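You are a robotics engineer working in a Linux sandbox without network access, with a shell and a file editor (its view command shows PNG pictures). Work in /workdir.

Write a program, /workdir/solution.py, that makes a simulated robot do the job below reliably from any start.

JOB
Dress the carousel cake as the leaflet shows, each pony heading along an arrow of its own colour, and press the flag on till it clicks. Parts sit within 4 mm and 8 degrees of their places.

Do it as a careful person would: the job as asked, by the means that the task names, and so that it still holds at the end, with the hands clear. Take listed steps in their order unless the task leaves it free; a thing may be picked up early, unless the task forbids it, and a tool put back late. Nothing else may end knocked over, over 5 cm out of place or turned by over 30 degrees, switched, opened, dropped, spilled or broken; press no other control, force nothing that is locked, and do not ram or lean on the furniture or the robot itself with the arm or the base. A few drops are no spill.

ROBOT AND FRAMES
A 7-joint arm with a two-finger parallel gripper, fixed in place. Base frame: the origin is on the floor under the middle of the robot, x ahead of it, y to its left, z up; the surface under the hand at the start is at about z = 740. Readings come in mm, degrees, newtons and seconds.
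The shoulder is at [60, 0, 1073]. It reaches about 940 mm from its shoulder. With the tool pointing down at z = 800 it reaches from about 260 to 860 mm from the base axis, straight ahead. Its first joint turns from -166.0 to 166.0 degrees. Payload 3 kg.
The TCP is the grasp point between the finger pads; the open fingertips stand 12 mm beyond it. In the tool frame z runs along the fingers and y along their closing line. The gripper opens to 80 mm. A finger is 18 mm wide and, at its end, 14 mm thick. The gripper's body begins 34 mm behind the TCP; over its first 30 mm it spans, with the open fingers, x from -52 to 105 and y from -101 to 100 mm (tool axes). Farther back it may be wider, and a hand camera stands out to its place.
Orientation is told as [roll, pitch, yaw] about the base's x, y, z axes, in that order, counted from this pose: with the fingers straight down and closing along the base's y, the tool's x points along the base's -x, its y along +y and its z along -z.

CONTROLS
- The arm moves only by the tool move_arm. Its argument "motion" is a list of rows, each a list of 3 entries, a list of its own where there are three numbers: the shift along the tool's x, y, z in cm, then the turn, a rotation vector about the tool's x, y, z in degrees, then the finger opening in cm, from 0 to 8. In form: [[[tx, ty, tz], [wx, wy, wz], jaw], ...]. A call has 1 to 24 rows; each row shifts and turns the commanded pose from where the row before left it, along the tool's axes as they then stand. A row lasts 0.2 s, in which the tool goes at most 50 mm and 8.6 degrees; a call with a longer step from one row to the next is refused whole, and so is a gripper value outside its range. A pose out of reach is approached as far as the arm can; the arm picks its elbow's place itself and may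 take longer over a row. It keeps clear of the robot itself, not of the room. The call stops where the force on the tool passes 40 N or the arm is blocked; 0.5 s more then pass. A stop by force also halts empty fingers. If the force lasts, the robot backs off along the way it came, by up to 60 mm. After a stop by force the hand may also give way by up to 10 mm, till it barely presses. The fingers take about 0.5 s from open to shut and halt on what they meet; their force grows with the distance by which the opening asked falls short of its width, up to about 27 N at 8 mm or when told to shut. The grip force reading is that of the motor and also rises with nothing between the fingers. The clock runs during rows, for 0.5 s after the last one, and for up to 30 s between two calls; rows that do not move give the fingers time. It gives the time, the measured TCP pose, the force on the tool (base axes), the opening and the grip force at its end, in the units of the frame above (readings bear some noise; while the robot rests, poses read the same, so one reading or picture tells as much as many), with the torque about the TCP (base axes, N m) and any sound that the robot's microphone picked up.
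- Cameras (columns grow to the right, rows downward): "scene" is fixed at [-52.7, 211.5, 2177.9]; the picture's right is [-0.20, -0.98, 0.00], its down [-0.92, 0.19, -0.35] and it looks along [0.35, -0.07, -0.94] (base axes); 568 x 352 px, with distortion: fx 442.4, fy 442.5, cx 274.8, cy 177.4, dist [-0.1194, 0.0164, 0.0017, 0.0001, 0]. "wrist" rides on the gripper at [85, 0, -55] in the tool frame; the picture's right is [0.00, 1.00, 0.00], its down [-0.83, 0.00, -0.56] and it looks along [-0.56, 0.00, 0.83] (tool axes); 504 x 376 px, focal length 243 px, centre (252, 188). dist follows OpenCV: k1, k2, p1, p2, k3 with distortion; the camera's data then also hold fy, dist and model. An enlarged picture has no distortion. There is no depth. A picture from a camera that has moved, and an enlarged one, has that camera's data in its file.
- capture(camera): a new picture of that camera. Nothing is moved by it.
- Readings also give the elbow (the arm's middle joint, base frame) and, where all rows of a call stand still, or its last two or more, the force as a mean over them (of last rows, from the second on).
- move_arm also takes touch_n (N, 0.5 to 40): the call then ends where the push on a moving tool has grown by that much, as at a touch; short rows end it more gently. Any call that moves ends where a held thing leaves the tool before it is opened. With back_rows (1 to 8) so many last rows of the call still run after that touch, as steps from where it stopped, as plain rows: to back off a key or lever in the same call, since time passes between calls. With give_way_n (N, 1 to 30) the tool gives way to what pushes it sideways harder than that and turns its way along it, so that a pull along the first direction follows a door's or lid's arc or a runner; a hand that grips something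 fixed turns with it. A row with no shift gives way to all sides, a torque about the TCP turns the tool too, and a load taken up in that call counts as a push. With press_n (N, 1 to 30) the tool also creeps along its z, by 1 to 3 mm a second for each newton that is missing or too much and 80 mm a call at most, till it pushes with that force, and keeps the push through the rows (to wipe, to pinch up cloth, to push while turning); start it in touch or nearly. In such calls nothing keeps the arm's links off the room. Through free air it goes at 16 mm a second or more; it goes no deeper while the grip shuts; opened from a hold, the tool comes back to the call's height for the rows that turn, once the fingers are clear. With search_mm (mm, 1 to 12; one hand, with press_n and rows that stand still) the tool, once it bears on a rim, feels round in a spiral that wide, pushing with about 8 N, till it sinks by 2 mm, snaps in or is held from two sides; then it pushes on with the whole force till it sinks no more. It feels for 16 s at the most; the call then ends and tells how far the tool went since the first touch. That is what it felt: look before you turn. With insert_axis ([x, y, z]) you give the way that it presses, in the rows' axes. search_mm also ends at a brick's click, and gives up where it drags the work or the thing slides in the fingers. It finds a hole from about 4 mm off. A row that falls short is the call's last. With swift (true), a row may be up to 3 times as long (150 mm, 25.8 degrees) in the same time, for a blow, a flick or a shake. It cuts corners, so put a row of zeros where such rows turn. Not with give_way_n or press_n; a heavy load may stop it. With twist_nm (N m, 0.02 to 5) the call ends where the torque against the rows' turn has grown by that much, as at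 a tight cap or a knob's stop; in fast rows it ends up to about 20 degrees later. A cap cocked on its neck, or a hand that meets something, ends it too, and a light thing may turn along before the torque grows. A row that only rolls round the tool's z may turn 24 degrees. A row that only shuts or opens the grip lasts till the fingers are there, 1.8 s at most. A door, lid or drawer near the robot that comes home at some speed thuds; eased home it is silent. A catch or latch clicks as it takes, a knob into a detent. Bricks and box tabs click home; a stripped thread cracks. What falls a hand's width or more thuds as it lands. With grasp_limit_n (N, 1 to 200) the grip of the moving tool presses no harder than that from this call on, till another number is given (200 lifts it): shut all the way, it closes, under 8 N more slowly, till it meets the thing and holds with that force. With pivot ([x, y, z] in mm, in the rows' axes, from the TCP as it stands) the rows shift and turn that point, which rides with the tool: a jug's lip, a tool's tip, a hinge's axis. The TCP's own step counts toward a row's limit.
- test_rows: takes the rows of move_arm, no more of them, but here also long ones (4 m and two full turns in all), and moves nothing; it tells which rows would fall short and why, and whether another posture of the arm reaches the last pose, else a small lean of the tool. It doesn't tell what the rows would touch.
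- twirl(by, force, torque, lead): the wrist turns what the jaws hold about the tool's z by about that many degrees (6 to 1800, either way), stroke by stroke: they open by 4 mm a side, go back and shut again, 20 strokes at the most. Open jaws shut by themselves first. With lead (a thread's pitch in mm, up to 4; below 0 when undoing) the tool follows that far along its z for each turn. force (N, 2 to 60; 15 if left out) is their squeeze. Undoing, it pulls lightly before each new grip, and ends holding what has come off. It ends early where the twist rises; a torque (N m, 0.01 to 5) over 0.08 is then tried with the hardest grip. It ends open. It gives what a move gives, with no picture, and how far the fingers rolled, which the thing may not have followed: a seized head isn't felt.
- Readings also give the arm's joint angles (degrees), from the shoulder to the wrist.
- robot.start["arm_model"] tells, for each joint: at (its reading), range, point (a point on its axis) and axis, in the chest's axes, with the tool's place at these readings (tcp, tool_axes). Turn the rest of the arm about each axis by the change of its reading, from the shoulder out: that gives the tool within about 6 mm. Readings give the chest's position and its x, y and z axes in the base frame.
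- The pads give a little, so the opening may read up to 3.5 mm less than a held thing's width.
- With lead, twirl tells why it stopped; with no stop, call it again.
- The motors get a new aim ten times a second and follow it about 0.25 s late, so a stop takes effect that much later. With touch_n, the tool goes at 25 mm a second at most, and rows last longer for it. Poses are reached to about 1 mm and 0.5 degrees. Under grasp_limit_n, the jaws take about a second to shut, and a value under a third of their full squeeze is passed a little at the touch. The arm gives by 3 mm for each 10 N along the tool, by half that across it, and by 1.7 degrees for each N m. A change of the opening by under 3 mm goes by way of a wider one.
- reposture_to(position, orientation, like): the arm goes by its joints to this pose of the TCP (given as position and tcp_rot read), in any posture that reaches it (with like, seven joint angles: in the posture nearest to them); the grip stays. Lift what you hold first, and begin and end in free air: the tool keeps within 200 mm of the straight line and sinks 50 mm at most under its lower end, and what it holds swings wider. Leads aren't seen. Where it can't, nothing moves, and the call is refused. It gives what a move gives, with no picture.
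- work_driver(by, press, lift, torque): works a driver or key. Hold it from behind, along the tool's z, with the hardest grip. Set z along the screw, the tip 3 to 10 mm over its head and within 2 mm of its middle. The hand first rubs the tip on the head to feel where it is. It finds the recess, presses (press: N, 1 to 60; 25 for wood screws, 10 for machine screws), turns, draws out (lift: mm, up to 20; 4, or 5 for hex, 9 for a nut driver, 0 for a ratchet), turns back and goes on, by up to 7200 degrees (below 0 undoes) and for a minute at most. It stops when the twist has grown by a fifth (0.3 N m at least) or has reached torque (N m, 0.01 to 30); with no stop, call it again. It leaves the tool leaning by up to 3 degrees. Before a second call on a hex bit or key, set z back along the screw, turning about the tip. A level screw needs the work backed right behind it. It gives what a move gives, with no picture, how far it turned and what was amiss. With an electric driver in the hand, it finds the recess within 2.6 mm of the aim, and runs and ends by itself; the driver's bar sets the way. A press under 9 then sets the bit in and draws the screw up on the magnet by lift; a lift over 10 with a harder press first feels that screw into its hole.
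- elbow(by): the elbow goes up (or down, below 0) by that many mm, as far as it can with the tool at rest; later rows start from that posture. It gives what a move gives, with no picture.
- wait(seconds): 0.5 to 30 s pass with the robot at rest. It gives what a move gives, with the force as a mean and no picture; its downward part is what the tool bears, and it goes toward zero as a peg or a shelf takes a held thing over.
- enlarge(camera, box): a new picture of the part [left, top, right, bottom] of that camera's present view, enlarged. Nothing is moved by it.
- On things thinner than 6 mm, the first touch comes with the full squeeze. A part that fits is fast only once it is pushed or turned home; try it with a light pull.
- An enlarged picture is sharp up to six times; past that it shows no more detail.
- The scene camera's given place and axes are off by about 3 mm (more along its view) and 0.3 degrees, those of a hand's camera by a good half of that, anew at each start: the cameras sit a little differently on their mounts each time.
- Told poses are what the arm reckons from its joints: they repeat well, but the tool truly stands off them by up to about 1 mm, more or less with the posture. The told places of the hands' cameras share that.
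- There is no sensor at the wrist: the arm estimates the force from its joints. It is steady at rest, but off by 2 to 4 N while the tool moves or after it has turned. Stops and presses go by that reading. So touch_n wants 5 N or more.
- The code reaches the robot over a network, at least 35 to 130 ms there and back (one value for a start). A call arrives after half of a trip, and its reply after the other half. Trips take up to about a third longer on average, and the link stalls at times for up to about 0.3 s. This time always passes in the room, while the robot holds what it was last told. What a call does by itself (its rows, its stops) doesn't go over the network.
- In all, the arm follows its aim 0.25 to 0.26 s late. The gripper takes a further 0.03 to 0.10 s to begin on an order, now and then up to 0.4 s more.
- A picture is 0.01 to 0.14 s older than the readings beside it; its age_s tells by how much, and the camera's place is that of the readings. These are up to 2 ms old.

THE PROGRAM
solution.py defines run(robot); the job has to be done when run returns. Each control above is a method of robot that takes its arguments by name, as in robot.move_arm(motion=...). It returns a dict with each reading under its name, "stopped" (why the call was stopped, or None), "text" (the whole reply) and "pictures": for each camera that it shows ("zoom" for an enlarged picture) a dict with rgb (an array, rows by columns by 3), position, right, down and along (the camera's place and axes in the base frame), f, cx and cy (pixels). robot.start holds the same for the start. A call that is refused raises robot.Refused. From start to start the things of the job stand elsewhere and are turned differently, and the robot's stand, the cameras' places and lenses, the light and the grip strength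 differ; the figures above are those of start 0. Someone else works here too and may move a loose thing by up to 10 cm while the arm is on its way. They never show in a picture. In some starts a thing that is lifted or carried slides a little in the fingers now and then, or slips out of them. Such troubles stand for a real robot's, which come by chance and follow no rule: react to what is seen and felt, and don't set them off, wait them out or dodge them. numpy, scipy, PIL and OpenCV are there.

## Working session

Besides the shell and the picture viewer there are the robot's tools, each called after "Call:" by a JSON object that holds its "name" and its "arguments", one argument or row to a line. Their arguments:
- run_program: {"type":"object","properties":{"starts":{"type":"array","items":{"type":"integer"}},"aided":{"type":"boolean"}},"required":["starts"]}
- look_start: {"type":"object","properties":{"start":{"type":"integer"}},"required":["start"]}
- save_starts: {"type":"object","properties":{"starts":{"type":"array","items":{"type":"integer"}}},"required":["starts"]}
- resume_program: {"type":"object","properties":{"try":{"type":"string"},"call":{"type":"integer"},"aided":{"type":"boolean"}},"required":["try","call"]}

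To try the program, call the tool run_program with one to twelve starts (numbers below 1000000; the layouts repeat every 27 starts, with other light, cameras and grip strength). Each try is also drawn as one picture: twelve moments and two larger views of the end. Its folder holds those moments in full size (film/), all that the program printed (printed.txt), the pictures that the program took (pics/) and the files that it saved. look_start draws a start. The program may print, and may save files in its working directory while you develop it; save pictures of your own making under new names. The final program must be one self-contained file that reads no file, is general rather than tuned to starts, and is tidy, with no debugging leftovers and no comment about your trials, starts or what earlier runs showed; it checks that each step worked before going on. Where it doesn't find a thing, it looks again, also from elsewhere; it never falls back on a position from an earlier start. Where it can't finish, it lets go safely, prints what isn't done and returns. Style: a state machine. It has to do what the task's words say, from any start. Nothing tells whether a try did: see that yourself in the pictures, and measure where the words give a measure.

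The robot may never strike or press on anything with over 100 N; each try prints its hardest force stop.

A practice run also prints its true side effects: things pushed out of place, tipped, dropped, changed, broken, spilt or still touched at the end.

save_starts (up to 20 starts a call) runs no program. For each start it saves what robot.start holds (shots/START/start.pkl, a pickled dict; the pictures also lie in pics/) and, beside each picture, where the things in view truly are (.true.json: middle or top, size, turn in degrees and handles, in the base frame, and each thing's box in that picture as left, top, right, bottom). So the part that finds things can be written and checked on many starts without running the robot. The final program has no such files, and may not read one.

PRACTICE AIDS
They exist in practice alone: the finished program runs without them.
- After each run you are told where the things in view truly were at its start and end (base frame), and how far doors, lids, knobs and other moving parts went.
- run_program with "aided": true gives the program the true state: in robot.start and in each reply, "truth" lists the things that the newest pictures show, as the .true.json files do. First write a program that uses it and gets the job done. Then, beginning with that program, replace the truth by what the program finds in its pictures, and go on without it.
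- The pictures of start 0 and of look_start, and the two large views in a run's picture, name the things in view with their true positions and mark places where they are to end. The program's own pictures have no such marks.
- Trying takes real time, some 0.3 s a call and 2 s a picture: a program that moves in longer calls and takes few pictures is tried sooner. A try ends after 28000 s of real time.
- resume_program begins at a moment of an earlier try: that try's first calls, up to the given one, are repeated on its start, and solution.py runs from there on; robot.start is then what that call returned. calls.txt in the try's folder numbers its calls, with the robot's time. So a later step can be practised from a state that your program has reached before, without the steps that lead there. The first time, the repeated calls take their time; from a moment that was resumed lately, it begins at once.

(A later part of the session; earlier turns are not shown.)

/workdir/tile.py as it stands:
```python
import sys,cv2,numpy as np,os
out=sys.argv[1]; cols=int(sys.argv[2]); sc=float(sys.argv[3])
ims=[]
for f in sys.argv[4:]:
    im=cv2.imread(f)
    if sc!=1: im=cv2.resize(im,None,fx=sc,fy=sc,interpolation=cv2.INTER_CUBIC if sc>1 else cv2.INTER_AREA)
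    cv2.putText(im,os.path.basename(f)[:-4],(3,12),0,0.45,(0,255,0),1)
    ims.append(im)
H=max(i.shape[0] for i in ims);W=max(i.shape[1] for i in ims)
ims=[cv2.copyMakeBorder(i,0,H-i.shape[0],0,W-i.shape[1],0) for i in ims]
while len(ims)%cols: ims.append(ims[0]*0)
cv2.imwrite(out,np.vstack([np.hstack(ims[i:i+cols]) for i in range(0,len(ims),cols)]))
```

```bash
cd /workdir; cat > lib0.py <<'E'
import numpy as np, time
from scipy.spatial.transform import Rotation as Rot
R0=np.diag([-1.,1.,-1.])
def rpy(r): return Rot.from_euler('xyz',r,degrees=True).as_matrix()@R0
def down(yaw,pitch=0,roll=0): return rpy([roll,pitch,yaw])
def uv(a): return np.array([np.cos(np.radians(a)),np.sin(np.radians(a)),0])
EZ=np.array([0,0,1.])
class Arm:
    def __init__(s,robot):
        s.r=robot; s.last=robot.start; s.jaw=robot.start['opening']
        s.cp=s.p; s.ce=np.array(s.last['tcp_rot'],float)
        az=np.degrees(np.arctan2(s.p[1],s.p[0]-60))-s.last['joint angles'][6]
        s.ce[2]+=360*np.round((az-s.ce[2])/360)
    @property
    def p(s): return np.array(s.last['position'],float)
    @property
    def R(s): return rpy(s.last['tcp_rot'])
    def sync(s):
        e=np.array(s.last['tcp_rot'],float); e[2]+=360*np.round((s.ce[2]-e[2])/360)
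        s.cp=s.p; s.ce=e
    def show(s,tag):
        L=s.last
        print(tag,'->',L['position'],L['tcp_rot'],'F',L['wrist_force'],'T',L['ft_torque'],'op',L['opening'],L['finger_force'],'J',np.round(L['joint angles']).astype(int).tolist(),L['stopped'],'t',L['t'],[l for l in L['text'].split('\n') if l.split(':')[0] not in ('t','position','tcp_rot','wrist_force','ft_torque','opening','finger_force','joint angles','elbow','chest position','chest axes') and not l.startswith('joints allow')],flush=True)
    def go(s,p,yaw=None,pitch=None,roll=None,jaw=None,step=45,ang=8,still=0,**kw):
        if jaw is not None: s.jaw=jaw
        e=np.array([s.ce[0] if roll is None else roll,s.ce[1] if pitch is None else pitch,s.ce[2] if yaw is None else yaw])
        p=np.array(p,float)
        n=int(max(1,np.ceil(np.linalg.norm(p-s.cp)/step),np.ceil(np.linalg.norm(e-s.ce)/ang)))
        rows=[]
        for i in range(n):
            Ra=rpy(s.ce+(e-s.ce)*i/n);Rb=rpy(s.ce+(e-s.ce)*(i+1)/n)
            rows.append([list(Ra.T@(p-s.cp)/n/10),list(Rot.from_matrix(Ra.T@Rb).as_rotvec(degrees=True)),min(8,s.jaw/10)])
        rows+=[[[0,0,0],[0,0,0],min(8,s.jaw/10)]]*still
        s.cp=p;s.ce=e
        for i in range(0,len(rows),24):
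            s.last=s.r.move_arm(motion=rows[i:i+24],**kw)
            if s.last['stopped']: s.sync(); break
        s.show('go %s'%np.round(p,1).tolist())
        if 'press_n' in kw: s.sync()
        return s.last
    def grip(s,jaw,**kw): return s.go(s.cp,jaw=jaw,still=2,**kw)
    def cap(s): return s.r.capture(camera='wrist')['pictures']['wrist']
def proj(pic,P):
    d=np.array(P,float)-pic['position']
    x,y,z=d@pic['right'],d@pic['down'],d@pic['along']
    x=x/z;y=y/z
    if 'dist' in pic:
        k=pic['dist'];r2=x*x+y*y;g=1+k[0]*r2+k[1]*r2*r2
        x,y=x*g+2*k[2]*x*y+k[3]*(r2+2*x*x),y*g+k[2]*(r2+2*y*y)+2*k[3]*x*y
    return np.array([pic['cx']+pic['f']*x,pic['cy']+pic.get('fy',pic['f'])*y]).T
def zoom(robot,cam,pic,P,half):
    u=proj(pic,P); H,W=pic['rgb'].shape[:2]
    hw=half;hh=half*H/W
    x=min(max(u[0],hw),W-hw);y=min(max(u[1],hh),H-hh)
    return robot.enlarge(camera=cam,box=[int(x-hw),int(y-hh),int(x+hw),int(y+hh)])['pictures']['zoom']
CAMP=np.array([85.,0,-55]); CAMA=np.array([-0.56,0,0.8285])
def look(a,target,dist,yaw,pitch,**kw):
    R=down(yaw,pitch)
    p=np.array(target,float)-R@CAMA*dist-R@CAMP
    a.go(p,yaw,pitch,0,**kw)
    return a.cap()
E
cat > body.py <<'E'
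def run(robot):
    a=Arm(robot)
    sc=robot.start['pictures']['scene']
    C=np.array([565,25,830.]); P=np.array([652,-157,752.])
    a.go(P+[0,0,330],0,0,0,jaw=30)
    a.go(P+[0,0,198],step=25)
    a.grip(0)
    w=a.cap()
    a.go(P+[0,0,240],step=10)
    a.go(P+[0,0,320])
    w=a.cap(); zoom(robot,'wrist',w,a.p-[0,0,195],42)
    zoom(robot,'scene',sc,a.p-[0,0,185],47)
    a.go(C+[0,0,198+30])
    a.go(C+[0,0,198+4],step=10,still=2)
    w=a.cap(); zoom(robot,'wrist',w,C,42)
    a.go(C+[0,0,198-70],step=5,touch_n=6)
    a.grip(30)
    a.go(C+[0,0,300])
    zoom(robot,'scene',sc,C+[0,0,80],80)
    # pony near row, tail grip, camera up
    Q=np.array([560,323,752.]); h=-90
    G=Q+uv(h)*-15+EZ*40
    a.go(G+[0,0,300],90,28,jaw=30)
    a.go(G+[0,0,60])
    a.cap()
    a.go(G,step=15)
    a.grip(0)
    w=a.cap()
    a.go(G+[0,0,20],step=8)
    a.go(G+[0,0,290])
    w=a.cap(); zoom(robot,'wrist',w,a.p+uv(h)*20,84)
    zoom(robot,'scene',sc,a.p+uv(h)*15-[0,0,15],47)
    al=180; h=al+90
    G=C+uv(al)*70+uv(h)*-15+EZ*40
    a.go(G+[0,0,210])
    a.go(G+[0,0,3],step=25,still=2)
    w=a.cap(); zoom(robot,'wrist',w,a.p+uv(h)*20,84)
    zoom(robot,'scene',sc,a.p,60)
    a.go(G-[0,0,20],step=4,touch_n=6)
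    a.grip(24)
    a.go(G+[0,0,230])
    # stick
    S=np.array([480,195,752.])
    a.go(S+[0,0,330],0,0,jaw=30)
    a.go(S+[0,0,125],step=25)
    a.grip(0)
    a.go(S+[0,0,155],step=10)
    a.go(S+[0,0,330])
    w=a.cap(); zoom(robot,'wrist',w,a.p-[0,0,120],42)
    H=C+uv(150)*70
    a.go(H+[0,0,250],-30)
    a.go(H+[0,0,129],step=25,still=2)
    w=a.cap(); zoom(robot,'wrist',w,H,42)
    a.go(H+[0,0,60],step=5,touch_n=6)
    a.grip(26)
    a.go(H+[0,0,260])
    zoom(robot,'scene',sc,C+[0,0,50],60)
    print(robot.capture(camera='scene').get('truth'))
E
cat lib0.py body.py > solution.py
```

```text
(no output)
```

Call:
{"name": "run_program", "arguments": {
  "starts": [11],
  "aided": true
}}

```text
start 11: the program ran to its end; ended at 53 s after 52 calls; force stops 0; side effects: none; picture: runs/008_start11/film.png
truly, at the start (base frame, mm): iced cake middle [565.0, 25.0, 791.0], turned -90.0 degrees; pink pony biscuit middle [480.0, 410.0, 782.0], turned -90.0 degrees; blue pony biscuit middle [560.0, 323.0, 782.0], turned -90.0 degrees; yellow pony biscuit middle [640.0, 410.0, 782.0], turned 90.0 degrees; pink pony biscuit middle [640.0, 323.0, 782.0], turned 90.0 degrees; blue pony biscuit middle [560.0, 410.0, 782.0], turned -90.0 degrees; yellow pony biscuit middle [480.0, 323.0, 782.0], turned -90.0 degrees; candy stick middle [480.0, 250.0, 819.0], turned -90.0 degrees; candy stick middle [560.0, 250.0, 819.0], turned -90.0 degrees; candy stick middle [640.0, 250.0, 819.0], turned -90.0 degrees; candy stick middle [480.0, 195.0, 819.0], turned -90.0 degrees; candy stick middle [560.0, 195.0, 819.0], turned -90.0 degrees; candy stick middle [640.0, 195.0, 819.0], turned -90.0 degrees; centre pole middle [652.0, -157.0, 863.0],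 turned -90.0 degrees; striped canopy middle [521.0, -289.0, 788.0], turned -94.0 degrees; wooden bead middle [436.0, -122.0, 762.0], turned -39.0 degrees
truly, at the end (base frame, mm): iced cake middle [565.0, 25.0, 791.0], turned -90.0 degrees; pink pony biscuit middle [480.0, 410.0, 782.0], turned -90.0 degrees; blue pony biscuit middle [494.0, 25.0, 846.0], turned -90.0 degrees; pink pony biscuit middle [640.0, 323.0, 782.0], turned 90.0 degrees; blue pony biscuit middle [560.0, 410.0, 782.0], turned -90.0 degrees; yellow pony biscuit middle [480.0, 323.0, 782.0], turned -90.0 degrees; candy stick middle [480.0, 250.0, 819.0], turned -90.0 degrees; candy stick middle [560.0, 250.0, 819.0], turned -90.0 degrees; candy stick middle [640.0, 250.0, 819.0], turned -90.0 degrees; candy stick middle [504.0, 60.0, 871.0], turned -120.0 degrees; candy stick middle [560.0, 195.0, 819.0], turned -90.0 degrees; candy stick middle [640.0, 195.0, 819.0], turned -90.0 degrees; centre pole middle [565.0, 25.0, 915.0], turned -90.0 degrees; striped canopy middle [521.0, -289.0, 788.0], turned -94.0 degrees; wooden bead middle [436.0, -122.0, 762.0], turned -39.0 degrees; pennant flag middle [583.0, -141.0, 786.0], turned 70.0 degrees
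mean force: [1.61, -0.5, -1.03]']
go [504.4, 60.0, 1090.0] -> [503.8, 60.5, 1090.4] [0.3, -0.3, -29.8] F [-1.9, -0.8, -2.0] T [0.03, -0.19, 0.17] op 26.2 0.2 J [-1, -18, 8, 135, 3, 62, 35] None t 53.2 []
[{'name': 'iced cake', 'centre': [565.0, 25.0, 791.0], 'size': [230.0, 230.0, 78.0], 'yaw': -90.0, 'tilt': 0, 'foot_top_z': [752.0, 830.0]}, {'name': 'pink pony biscuit', 'centre': [480.0, 410.0, 782.0], 'size': [50.0, 8.0, 60.0], 'yaw': -90.0, 'tilt': 0, 'foot_top_z': [752.0, 812.0]}, {'name': 'blue pony biscuit', 'centre': [494.0, 25.0, 846.0], 'size': [50.0, 8.0, 60.0], 'yaw': -90.0, 'tilt': 0, 'foot_top_z': [816.0, 876.0]}, {'name': 'pink pony biscuit', 'centre': [640.0, 323.0, 782.0], 'size': [50.0, 8.0, 60.0], 'yaw': 90.0, 'tilt': 0, 'foot_top_z': [752.0, 812.0]}, {'name': 'blue pony biscuit', 'centre': [560.0, 410.0, 782.0], 'size': [50.0, 8.0, 60.0], 'yaw': -90.0, 'tilt': 0, 'foot_top_z': [752.0, 812.0]}, {'name': 'yellow pony biscuit', 'centre': [480.0, 323.0, 782.0], 'size': [50.0, 8.0, 60.0], 'yaw': -90.0, 'tilt': 0, 'foot_top_z': [752.0, 812.0]}, {'name': 'candy stick', 'centre': [480.0, 250.0, 819.0], 'size': [10.0, 10.0, 135.0], 'yaw': -90.0, 'tilt': 0, 'foot_top_z': [752.0, 887.0]}, {'name': 'candy stick', 'centre': [560.0, 250.0, 819.0], 'size': [10.0, 10.0, 135.0], 'yaw': -90.0, 'tilt': 0, 'foot_top_z': [752.0, 887.0]}, {'name': 'candy stick', 'centre': [640.0, 250.0, 819.0], 'size': [10.0, 10.0, 135.0], 'yaw': -90.0, 'tilt': 0, 'foot_top_z': [752.0, 887.0]}, {'name': 'candy stick', 'centre': [504.0, 60.0, 871.0], 'size': [10.0, 10.0, 135.0], 'yaw': -120.0, 'tilt': 0, 'foot_top_z': [804.0, 939.0]}, {'name': 'candy stick', 'centre': [560.0, 195.0, 819.0], 'size': [10.0, 10.0, 135.0], 'yaw': -90.0, 'tilt': 0, 'foot_top_z': [752.0, 887.0]}, {'name': 'candy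 stick', 'centre': [640.0, 195.0, 819.0], 'size': [10.0, 10.0, 135.0], 'yaw': -90.0, 'tilt': 0, 'foot_top_z': [752.0, 887.0]}, {'name': 'centre pole', 'centre': [565.0, 25.0, 915.0], 'size': [16.0, 16.0, 222.0], 'yaw': -90.0, 'tilt': 0, 'foot_top_z': [804.0, 1026.0]}, {'name': 'striped canopy', 'centre': [521.0, -289.0, 788.0], 'size': [185.0, 185.0, 72.0], 'yaw': -94.0, 'tilt': 0, 'foot_top_z': [752.0, 824.0]}, {'name': 'wooden bead', 'centre': [436.0, -122.0, 762.0], 'size': [25.0, 25.0, 20.0], 'yaw': -39.0, 'tilt': 0, 'foot_top_z': [752.0, 772.0]}, {'name': 'pennant flag', 'centre': [583.0, -141.0, 786.0], 'size': [46.0, 16.0, 68.0], 'yaw': 70.0, 'tilt': 0, 'foot_top_z': [752.0, 820.0]}]
```

```bash
cd /workdir; D=$(ls -d runs/* | tail -1); cat $D/printed.txt | cut -c1-330 | head -32;  python3 tile.py pics/t.png 4 0.85 $(ls $D/pics/*.png | tail -n +3)
```

```text
go [652.0, -157.0, 1082.0] -> [652.7, -157.1, 1082.2] [0.0, 0.0, 0.2] F [0.1, 2.1, 0.4] T [-0.27, 0.18, -0.07] op 29.5 0.1 J [-7, 11, -9, 103, 2, 66, -16] None t 1.6 []
go [652.0, -157.0, 950.0] -> [652.3, -156.9, 950.5] [-0.1, -0.1, 0.2] F [0.1, 2.4, 2.7] T [-0.25, -0.02, 0.03] op 29.5 0.1 J [-7, 19, -8, 112, 3, 49, -17] None t 3.3 []
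go [652.0, -157.0, 950.0] -> [652.2, -156.8, 950.3] [-0.1, -0.1, 0.2] F [0.0, 2.6, 3.5] T [-0.2, -0.15, -0.01] op 7.3 29.1 J [-7, 19, -8, 112, 3, 49, -17] None t 4.7 ['mean force: [0.2, 2.3, 3.39]']
go [652.0, -157.0, 992.0] -> [651.6, -156.7, 992.3] [-0.1, -0.1, 0.2] F [-0.1, -0.2, -1.7] T [-0.23, 0.02, -0.15] op 7.3 29.0 J [-7, 16, -8, 110, 3, 54, -17] None t 6.3 []
go [652.0, -157.0, 1072.0] -> [651.2, -156.7, 1072.0] [-0.1, -0.1, 0.2] F [-1.5, -0.7, -0.1] T [-0.05, 0.05, 0.06] op 7.3 29.1 J [-7, 11, -8, 104, 2, 65, -16] None t 7.2 []
go [565.0, 25.0, 1058.0] -> [564.2, 25.9, 1057.9] [0.0, 0.0, 0.1] F [-0.2, -2.8, 1.5] T [0.36, -0.12, 0.05] op 7.3 28.9 J [3, -6, 0, 128, 0, 58, 3] None t 8.9 []
go [565.0, 25.0, 1032.0] -> [564.8, 25.6, 1031.9] [0.1, 0.0, 0.1] F [0.7, -1.2, 0.7] T [0.09, 0.07, 0.0] op 7.3 29.5 J [3, -5, 0, 130, 0, 54, 3] None t 10.5 ['mean force: [0.9, -1.04, 0.77]']
go [565.0, 25.0, 958.0] -> [565.7, 25.4, 1002.2] [0.1, 0.0, 0.1] F [-2.4, 2.0, 2.6] T [-0.28, -0.32, -0.19] op 7.3 29.1 J [3, -2, 0, 132, 0, 50, 3] stopped in row 8: the force on the tool changed by as much as was asked; the commanded pose now lies on the row's line, as far along as the tool got t 12.7 ["stopped in row 8: the fo
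go [565.7, 25.4, 1002.2] -> [565.0, 24.8, 1002.6] [0.0, 0.0, 0.1] F [-1.6, 2.6, 1.1] T [-0.27, -0.14, -0.04] op 30.3 0.0 J [2, -2, 0, 132, 0, 50, 3] None t 14.0 ['mean force: [-1.72, 2.56, 1.33]']
go [565.0, 25.0, 1130.0] -> [563.6, 24.9, 1130.4] [0.0, -0.1, 0.1] F [0.5, 2.6, -0.7] T [-0.39, 0.04, -0.04] op 30.3 0.0 J [2, -10, 0, 121, 0, 69, 3] None t 15.2 []
go [560.0, 338.0, 1092.0] -> [559.7, 337.8, 1092.0] [0.3, 28.0, 90.1] F [-0.3, -0.4, 2.6] T [0.02, 0.14, -0.31] op 30.3 0.0 J [26, 22, 19, 86, -26, 94, -42] None t 18.2 []
go [560.0, 338.0, 852.0] -> [560.2, 337.3, 851.8] [0.2, 28.0, 89.8] F [-0.3, -0.4, 4.5] T [0.22, 0.15, -0.3] op 30.3 0.1 J [26, 37, 16, 98, -32, 69, -31] None t 19.9 []
go [560.0, 338.0, 792.0] -> [560.1, 337.9, 792.4] [0.2, 28.0, 89.9] F [0.0, 0.0, 3.9] T [0.06, 0.05, -0.21] op 30.3 0.0 J [27, 44, 14, 97, -34, 65, -29] None t 21.3 []
go [560.0, 338.0, 792.0] -> [560.0, 337.8, 792.4] [0.2, 28.0, 89.9] F [0.2, -0.1, 3.5] T [0.08, 0.07, -0.22] op 7.5 29.2 J [27, 44, 14, 97, -34, 65, -29] None t 22.7 ['mean force: [0.28, -0.14, 3.7]']
go [560.0, 338.0, 812.0] -> [560.0, 337.6, 812.0] [0.2, 27.9, 89.9] F [-0.9, 1.0, -0.2] T [-0.13, -0.08, -0.37] op 7.5 29.1 J [27, 41, 15, 98, -34, 66, -30] None t 23.9 []
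go [560.0, 338.0, 1082.0] -> [559.7, 337.4, 1081.5] [0.3, 28.0, 89.9] F [-0.1, -0.4, 3.0] T [0.26, 0.08, -0.4] op 7.5 29.3 J [26, 22, 18, 87, -26, 93, -42] None t 25.6 []
go [495.0, 40.0, 1080.0] -> [494.1, 39.5, 1079.3] [0.2, 27.9, 89.9] F [0.5, -0.1, 3.5] T [0.07, 0.2, -0.29] op 7.5 28.5 J [10, -15, 5, 135, -27, 70, -63] None t 27.7 []
go [495.0, 40.0, 873.0] -> [494.0, 39.8, 872.7] [0.2, 27.9, 89.9] F [-0.8, -0.1, 4.2] T [0.38, 0.06, -0.27] op 7.5 28.7 J [8, 7, 4, 143, -41, 45, -44] None t 30.5 ['mean force: [-0.9, 0.02, 3.94]']
go [495.0, 40.0, 850.0] -> [494.4, 39.6, 856.2] [0.2, 27.9, 89.9] F [-0.3, -1.2, 1.4] T [-0.25, -0.12, 0.25] op 7.5 29.0 J [8, 9, 4, 143, -43, 43, -42] stopped in row 6: the force on the tool changed by as much as was asked; the commanded pose now lies on the row's line, as far along as the tool got t 32.4 ["stopped in row 6: th
go [494.4, 39.6, 856.2] -> [494.4, 39.6, 856.2] [0.2, 27.9, 89.9] F [-0.4, -1.2, -0.7] T [-0.29, -0.1, 0.21] op 23.6 0.1 J [8, 9, 4, 143, -43, 43, -42] None t 33.8 ['mean force: [-0.44, -1.28, -0.19]']
go [495.0, 40.0, 1100.0] -> [493.5, 41.0, 1099.9] [0.2, 27.8, 89.9] F [-0.1, -1.2, -2.4] T [-0.2, -0.03, -0.09] op 23.6 0.1 J [10, -17, 6, 133, -26, 73, -65] None t 35.5 []
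go [480.0, 195.0, 1082.0] -> [478.3, 194.9, 1081.2] [-0.1, -0.1, 0.0] F [-0.3, 1.0, -4.6] T [-0.43, -0.36, 0.32] op 29.5 0.0 J [8, -16, 16, 134, 5, 62, 21] None t 38.5 []
go [480.0, 195.0, 877.0] -> [478.9, 194.5, 876.2] [0.0, 0.0, 0.2] F [-0.4, 1.0, -4.2] T [-0.24, -0.21, 0.33] op 29.5 0.0 J [8, 6, 16, 145, -4, 29, 27] None t 40.8 []
go [480.0, 195.0, 877.0] -> [478.9, 194.5, 876.2] [0.0, 0.0, 0.2] F [-0.3, 0.3, -4.4] T [-0.19, -0.29, 0.3] op 9.3 28.8 J [8, 6, 16, 145, -4, 29, 27] None t 42.2 ['mean force: [-0.22, 0.55, -4.42]']
go [480.0, 195.0, 907.0] -> [479.0, 194.4, 906.0] [0.0, 0.0, 0.2] F [2.4, 3.4, -8.1] T [-0.73, 0.03, 0.28] op 9.3 28.4 J [8, 2, 17, 145, -1, 34, 25] None t 43.3 []
go [480.0, 195.0, 1082.0] -> [478.4, 194.5, 1081.1] [0.0, 0.0, 0.3] F [0.6, 2.4, -8.6] T [-0.41, -0.16, 0.22] op 9.3 29.0 J [9, -16, 15, 134, 5, 62, 21] None t 44.7 []
go [504.4, 60.0, 1080.0] -> [503.3, 59.1, 1078.9] [0.2, -0.1, -30.0] F [-1.0, 1.5, -7.8] T [-0.32, -0.28, 0.41] op 9.3 29.2 J [-2, -18, 9, 137, 3, 61, 35] None t 46.2 []
go [504.4, 60.0, 959.0] -> [502.9, 59.6, 958.3] [0.3, -0.2, -29.9] F [0.7, 3.0, -5.4] T [-0.65, -0.09, 0.39] op 9.3 28.8 J [-2, -8, 10, 146, 2, 41, 36] None t 48.2 ['mean force: [0.93, 2.66, -5.17]']
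go [504.4, 60.0, 890.0] -> [503.2, 59.5, 927.9] [0.2, -0.1, -29.9] F [1.8, -0.6, -0.1] T [0.23, 0.24, -0.04] op 9.3 28.9 J [-2, -4, 10, 147, 1, 36, 37] stopped in row 8: the force on the tool changed by as much as was asked; the commanded pose now lies on the row's line, as far along as the tool got t 50.5 ["stopped in row 8: th
go [503.2, 59.5, 927.9] -> [503.2, 59.5, 927.9] [0.2, -0.1, -29.9] F [1.5, -0.6, -1.2] T [0.21, 0.19, 0.02] op 26.2 0.1 J [-2, -4, 10, 147, 1, 36, 37] None t 51.8 ['mean force: [1.61, -0.5, -1.03]']
go [504.4, 60.0, 1090.0] -> [503.8, 60.5, 1090.4] [0.3, -0.3, -29.8] F [-1.9, -0.8, -2.0] T [0.03, -0.19, 0.17] op 26.2 0.2 J [-1, -18, 8, 135, 3, 62, 35] None t 53.2 []
[{'name': 'iced cake', 'centre': [565.0, 25.0, 791.0], 'size': [230.0, 230.0, 78.0], 'yaw': -90.0, 'tilt': 0, 'foot_top_z': [752.0, 830.0]}, {'name': 'pink pony biscuit', 'centre': [480.0, 410.0, 782.0], 'size': [50.0, 8.0, 60.0], 'yaw': -90.0, 'tilt': 0, 'foot_top_z': [752.0, 812.0]}, {'name': 'blue pony biscuit', 'centre': [49
```

View /workdir/pics/t.png

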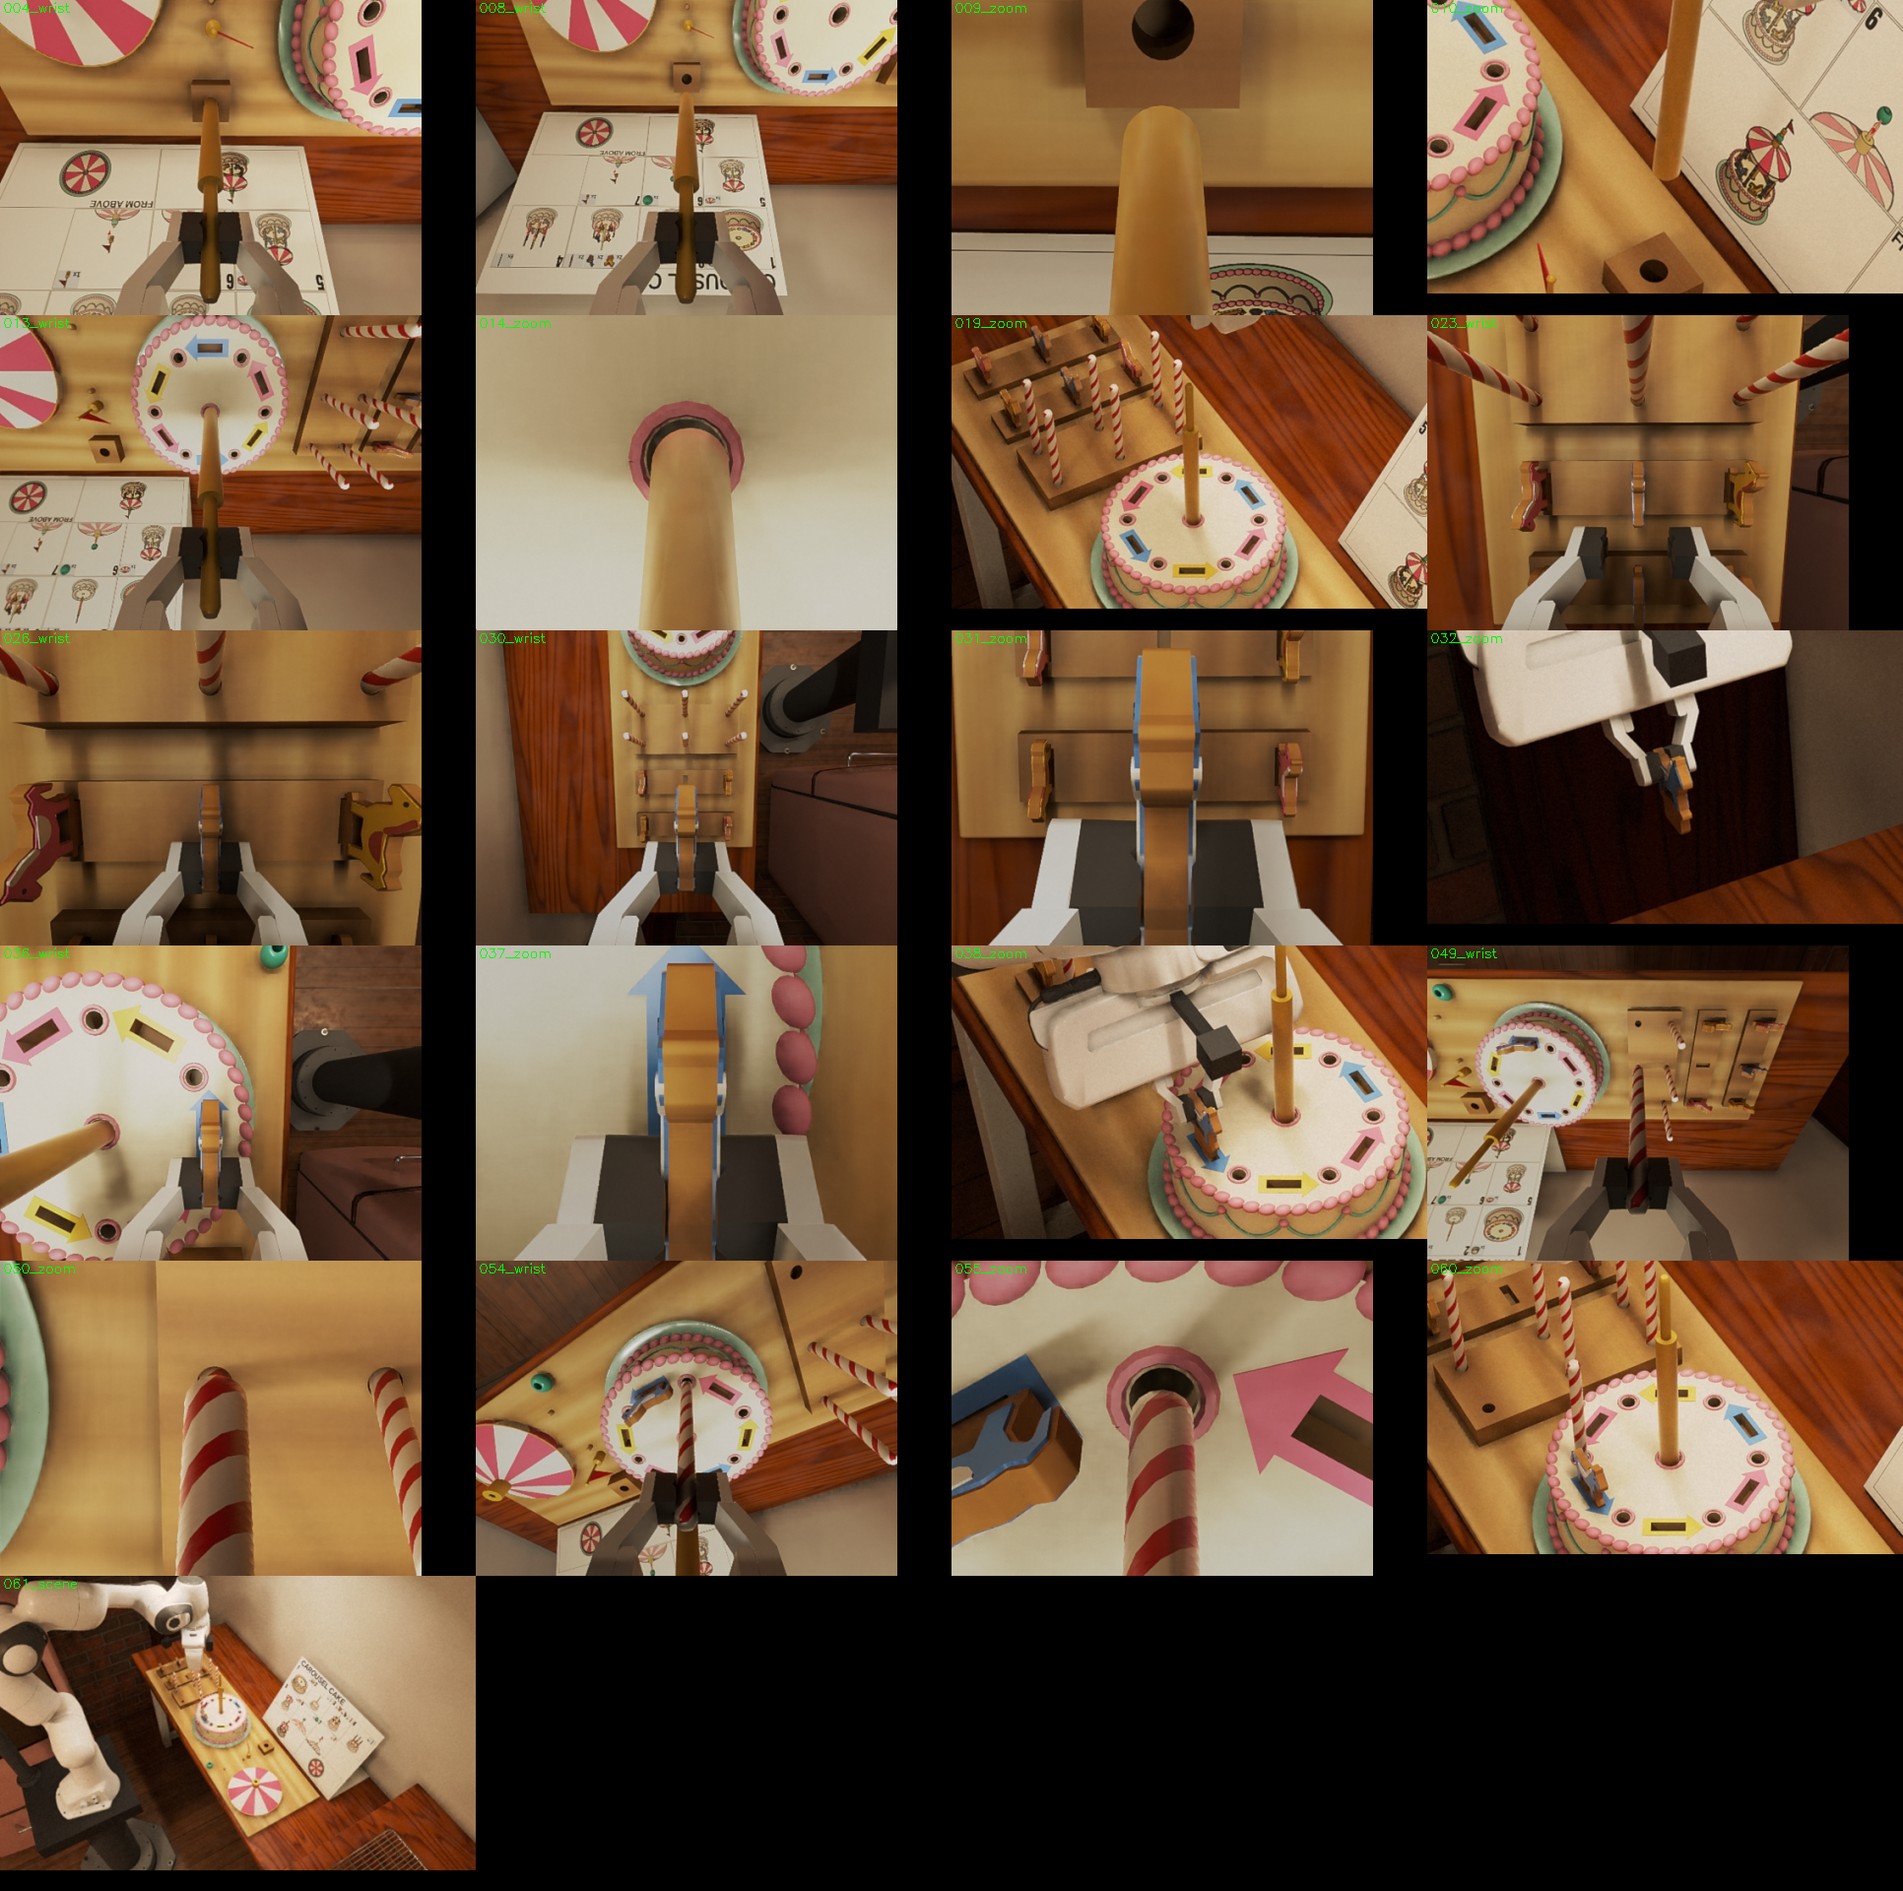

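```bash
cd /workdir; sed -i "s/L\['stopped'\],'t'/(L['stopped'] or '')[:60],'t'/; s/'chest position','chest axes') and not/'chest position','chest axes','mean force') and not l.startswith('stopped') and not/" lib0.py; cat > body.py <<'E'
def run(robot):
    a=Arm(robot)
    sc=robot.capture(camera='scene')['pictures']['scene']
    C=np.array([565,25,830.])
    Q=np.array([480,323,752.]); h=-90
    G=Q+uv(h)*-15+EZ*40
    a.go(G+[0,0,300],90,28,jaw=30)
    a.go(G+[0,0,60])
    a.go(G,step=15)
    a.grip(0)
    a.go(G+[0,0,20],step=8)
    a.go(G+[0,0,290])
    a.go([400,-150,1100],-20,-45)
    zoom(robot,'scene',sc,a.p+uv(a.ce[2]+180)*10-[0,0,10],47)
    a.go([400,-150,1100],-20,28,-25)
    zoom(robot,'scene',sc,a.p+uv(a.ce[2]+180)*10-[0,0,10],47)
    a.go([450,0,1130],30,28,0)
    al=60; h=al+90
    G=C+uv(al)*70+uv(h)*-15+EZ*40
    a.go(G+[0,0,230],-30)
    a.go(G+[0,0,3],step=25,still=2)
    for dl,dn in ((0,0),(1.5,0),(-1.5,0),(0,1.2),(0,-1.2),(2.5,0),(-2.5,0),(0,2),(0,-2),(0,0)):
        print('offset',dl,dn)
        g=G+uv(h)*dl+uv(al)*dn
        a.go(g+[0,0,3],step=5,still=1)
        a.go(g-[0,0,20],step=4,touch_n=6)
        if (dl,dn)==(0,0) and a.last['t']>robot.start['t']+50: break
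        a.go(a.cp*[1,1,0]+[0,0,G[2]+3],step=5)
    a.grip(24)
    a.go(G+[0,0,250])
    K=np.array([521,-289,824.])
    a.go(K+[0,0,300],0,0,jaw=50)
    a.go(K+[0,0,40])
    zoom(robot,'scene',sc,K-[0,0,20],60)
    a.go(K+[0,0,-2],step=15)
    a.grip(0)
    a.cap()
    a.go(K+[0,0,20],step=10)
    a.go(K+[0,0,290],step=30)
    a.cap()
    a.go(C+[0,0,285],step=30,still=2)
    zoom(robot,'scene',sc,a.p-[0,0,40],60)
    a.go(C+[0,0,225],step=10)
    a.cap()
    a.go(C+[0,0,140],step=5,touch_n=6)
    zoom(robot,'scene',sc,a.p-[0,0,40],60)
    a.grip(45)
    a.go(C+[0,0,300])
    zoom(robot,'scene',sc,C+[0,0,120],60)
    print([t for t in robot.capture(camera='scene')['truth'] if 'canopy' in t['name']])
    B=np.array([436,-122,752.])
    a.go(B+[0,0,380],jaw=50)
    a.go(B+[0,0,60])
    a.cap()
    a.go(B+[0,0,15],step=10)
    a.grip(0)
    a.go(B+[0,0,330])
    a.cap()
    a.go(C+[0,0,225],still=2)
    a.cap()
    a.go(C+[0,0,140],step=5,touch_n=6)
    a.grip(40)
    a.go(C+[0,0,300])
    F=np.array([577.9,-155.1,752.])
    a.go(F+[0,0,380],70,jaw=30)
    a.go(F+[0,0,100])
    a.cap()
    zoom(robot,'scene',sc,F+[0,0,30],47)
    a.go(F+[0,0,40],step=10)
    a.grip(0)
    a.go(F+[0,0,350])
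    a.cap()
    a.go(C+[0,0,242],still=2)
    a.cap()
    a.go(C+[0,0,190],step=3,touch_n=6)
    zoom(robot,'scene',sc,C+[0,0,200],47)
    a.go(a.cp-[0,0,15],step=2,touch_n=15)
    zoom(robot,'scene',sc,C+[0,0,200],47)
    print([t for t in robot.capture(camera='scene')['truth'] if 'flag' in t['name'] or 'bead' in t['name']])
    a.grip(30)
    a.go(C+[0,0,340])
    zoom(robot,'scene',sc,C+[0,0,200],47)
    print([t for t in robot.capture(camera='scene')['truth'] if 'flag' in t['name'] or 'bead' in t['name']])
E
cat lib0.py body.py > solution.py
```

```text
(no output)
```

Call:
{"name": "resume_program", "arguments": {
  "try": "runs/008_start11",
  "call": 50,
  "aided": true
}}

```text
start 11: the program ran to its end; ended at 176 s after 95 calls; force stops 0; side effects: none; picture: runs/009_start11/film.png
truly, at the start (base frame, mm): iced cake middle [565.0, 25.0, 791.0], turned -90.0 degrees; pink pony biscuit middle [480.0, 410.0, 782.0], turned -90.0 degrees; blue pony biscuit middle [560.0, 323.0, 782.0], turned -90.0 degrees; yellow pony biscuit middle [640.0, 410.0, 782.0], turned 90.0 degrees; pink pony biscuit middle [640.0, 323.0, 782.0], turned 90.0 degrees; blue pony biscuit middle [560.0, 410.0, 782.0], turned -90.0 degrees; yellow pony biscuit middle [480.0, 323.0, 782.0], turned -90.0 degrees; candy stick middle [480.0, 250.0, 819.0], turned -90.0 degrees; candy stick middle [560.0, 250.0, 819.0], turned -90.0 degrees; candy stick middle [640.0, 250.0, 819.0], turned -90.0 degrees; candy stick middle [480.0, 195.0, 819.0], turned -90.0 degrees; candy stick middle [560.0, 195.0, 819.0], turned -90.0 degrees; candy stick middle [640.0, 195.0, 819.0], turned -90.0 degrees; centre pole middle [652.0, -157.0, 863.0], turned -90.0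 degrees; striped canopy middle [521.0, -289.0, 788.0], turned -94.0 degrees; wooden bead middle [436.0, -122.0, 762.0], turned -39.0 degrees
truly, at the end (base frame, mm): iced cake middle [565.0, 25.0, 791.0], turned -90.0 degrees; pink pony biscuit middle [480.0, 410.0, 782.0], turned -90.0 degrees; blue pony biscuit middle [495.0, 25.0, 846.0], turned -90.0 degrees; yellow pony biscuit middle [640.0, 410.0, 782.0], turned 90.0 degrees; pink pony biscuit middle [640.0, 323.0, 782.0], turned 90.0 degrees; blue pony biscuit middle [560.0, 410.0, 782.0], turned -90.0 degrees; candy stick middle [480.0, 250.0, 819.0], turned -90.0 degrees; candy stick middle [560.0, 250.0, 819.0], turned -90.0 degrees; candy stick middle [640.0, 250.0, 819.0], turned -90.0 degrees; candy stick middle [560.0, 195.0, 819.0], turned -90.0 degrees; candy stick middle [640.0, 195.0, 819.0], turned -90.0 degrees; striped canopy middle [565.0, 25.0, 958.0], turned -93.0 degrees; wooden bead middle [565.0, 25.0, 1004.0], turned -36.0 degrees; pennant flag middle [570.0, 39.0, 1049.0], turned 69.0 degrees; cake parts board middle [562.0, 25.0, 758.0], turned -90.0 degrees
132.1] [-0.1, -0.3, 70.0] F [-0.3, -0.9, 0.7] T [-0.02, -0.17, -0.29] op 29.8 0.1 J [41, -6, -56, 114, -5, 70, -83]  t 160.0 []
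go [577.9, -155.1, 852.0] -> [577.3, -155.4, 851.7] [-0.1, -0.2, 69.7] F [-1.1, -2.7, 0.9] T [0.24, -0.18, -0.23] op 29.8 0.0 J [27, 26, -42, 128, 31, 36, -108]  t 161.9 []
go [577.9, -155.1, 792.0] -> [581.5, -156.5, 797.2] [-0.7, -0.6, 69.9] F [-2.8, -1.6, 2.3] T [-0.06, -0.39, -0.27] op 29.8 0.0 J [22, 34, -35, 126, 40, 31, -114]  t 163.8 ['the forearm leant on something, up to 34 N']
go [577.9, -155.1, 792.0] -> [580.7, -156.8, 797.2] [-0.8, -0.5, 69.6] F [-2.2, -1.4, 2.4] T [-0.04, -0.32, -0.25] op 3.3 29.2 J [22, 34, -35, 126, 40, 31, -114]  t 165.2 ['the forearm leant on something, up to 34 N']
go [577.9, -155.1, 1102.0] -> [577.5, -154.7, 1102.3] [-0.1, -0.2, 69.9] F [-1.3, -3.6, 1.0] T [0.35, -0.2, -0.3] op 3.3 29.1 J [43, -5, -58, 117, -4, 66, -83]  t 167.1 ['the forearm leant on something, up to 32 N']
go [565.0, 25.0, 1072.0] -> [564.8, 25.5, 1071.8] [-0.1, -0.2, 69.9] F [0.7, -2.4, 1.7] T [0.18, 0.15, -0.1] op 3.3 29.2 J [50, -10, -45, 127, -8, 61, -61]  t 169.1 []
go [565.0, 25.0, 1020.0] -> [565.5, 25.4, 1059.0] [-0.1, -0.2, 69.9] F [-2.4, 1.8, -0.1] T [-0.12, -0.43, -0.24] op 3.3 29.4 J [50, -9, -46, 128, -7, 59, -62] stopped in row 7: the force on the tool changed by as much a t 171.2 ['heard: snap']
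go [565.5, 25.4, 1044.0] -> [565.5, 25.9, 1059.0] [-0.1, -0.2, 69.9] F [0.6, -1.7, 0.3] T [0.19, 0.26, 0.18] op 3.3 29.0 J [50, -9, -45, 128, -7, 59, -61] stopped in row 5: the force on the tool changed by as much a t 172.8 []
[{'name': 'wooden bead', 'centre': [566.0, 26.0, 1004.0], 'size': [25.0, 25.0, 20.0], 'yaw': -36.0, 'tilt': 0, 'foot_top_z': [994.0, 1014.0]}, {'name': 'pennant flag', 'centre': [571.0, 40.0, 1048.0], 'size': [46.0, 16.0, 68.0], 'yaw': 69.0, 'tilt': 0, 'foot_top_z': [1014.0, 1083.0]}]
go [565.5, 25.9, 1059.0] -> [565.5, 25.8, 1059.0] [-0.1, -0.2, 69.9] F [1.3, -1.2, -0.6] T [0.18, 0.29, 0.16] op 30.3 0.0 J [50, -9, -45, 128, -7, 59, -62]  t 174.3 []
go [565.0, 25.0, 1170.0] -> [564.5, 24.0, 1169.4] [-0.2, -0.3, 69.9] F [1.5, -3.9, 0.2] T [0.46, 0.25, 0.09] op 30.3 0.1 J [48, -14, -41, 116, -9, 75, -60]  t 175.5 []
[{'name': 'wooden bead', 'centre': [565.0, 25.0, 1004.0], 'size': [25.0, 25.0, 20.0], 'yaw': -36.0, 'tilt': 0, 'foot_top_z': [994.0, 1014.0]}, {'name': 'pennant flag', 'centre': [570.0, 39.0, 1049.0], 'size': [46.0, 16.0, 68.0], 'yaw': 69.0, 'tilt': 0, 'foot_top_z': [1015.0, 1083.0]}]
```

```bash
cd /workdir; D=$(ls -d runs/* | tail -1); cat $D/printed.txt | sed 's/ J \[[^]]*\]//; s/ T \[[^]]*\]//' | cut -c1-200 | grep -v '^go.* t [0-9.]* \[\]$' ; grep -A2 offset $D/printed.txt | sed 's/ J \[[^]]*\]//; s/ T \[[^]]*\]//' | cut -c1-100 | grep -v '873.0\]' | head -0; python3 tile.py pics/t.png 4 0.8 $(ls $D/pics/*.png | tail -n 19 | grep -v scene)
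```

```text
offset 0 0
offset 1.5 0
offset -1.5 0
offset 0 1.2
offset 0 -1.2
offset 2.5 0
offset -2.5 0
offset 0 2
offset 0 -2
offset 0 0
[{'name': 'striped canopy', 'centre': [565.0, 25.0, 958.0], 'size': [185.0, 185.0, 72.0], 'yaw': -93.0, 'tilt': 0, 'foot_top_z': [922.0, 994.0]}]
go [577.9, -155.1, 792.0] -> [581.5, -156.5, 797.2] [-0.7, -0.6, 69.9] F [-2.8, -1.6, 2.3] op 29.8 0.0  t 163.8 ['the forearm leant on something, up to 34 N']
go [577.9, -155.1, 792.0] -> [580.7, -156.8, 797.2] [-0.8, -0.5, 69.6] F [-2.2, -1.4, 2.4] op 3.3 29.2  t 165.2 ['the forearm leant on something, up to 34 N']
go [577.9, -155.1, 1102.0] -> [577.5, -154.7, 1102.3] [-0.1, -0.2, 69.9] F [-1.3, -3.6, 1.0] op 3.3 29.1  t 167.1 ['the forearm leant on something, up to 32 N']
go [565.0, 25.0, 1020.0] -> [565.5, 25.4, 1059.0] [-0.1, -0.2, 69.9] F [-2.4, 1.8, -0.1] op 3.3 29.4 stopped in row 7: the force on the tool changed by as much a t 171.2 ['heard: snap']
[{'name': 'wooden bead', 'centre': [566.0, 26.0, 1004.0], 'size': [25.0, 25.0, 20.0], 'yaw': -36.0, 'tilt': 0, 'foot_top_z': [994.0, 1014.0]}, {'name': 'pennant flag', 'centre': [571.0, 40.0, 1048.0],
[{'name': 'wooden bead', 'centre': [565.0, 25.0, 1004.0], 'size': [25.0, 25.0, 20.0], 'yaw': -36.0, 'tilt': 0, 'foot_top_z': [994.0, 1014.0]}, {'name': 'pennant flag', 'centre': [570.0, 39.0, 1049.0],
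```

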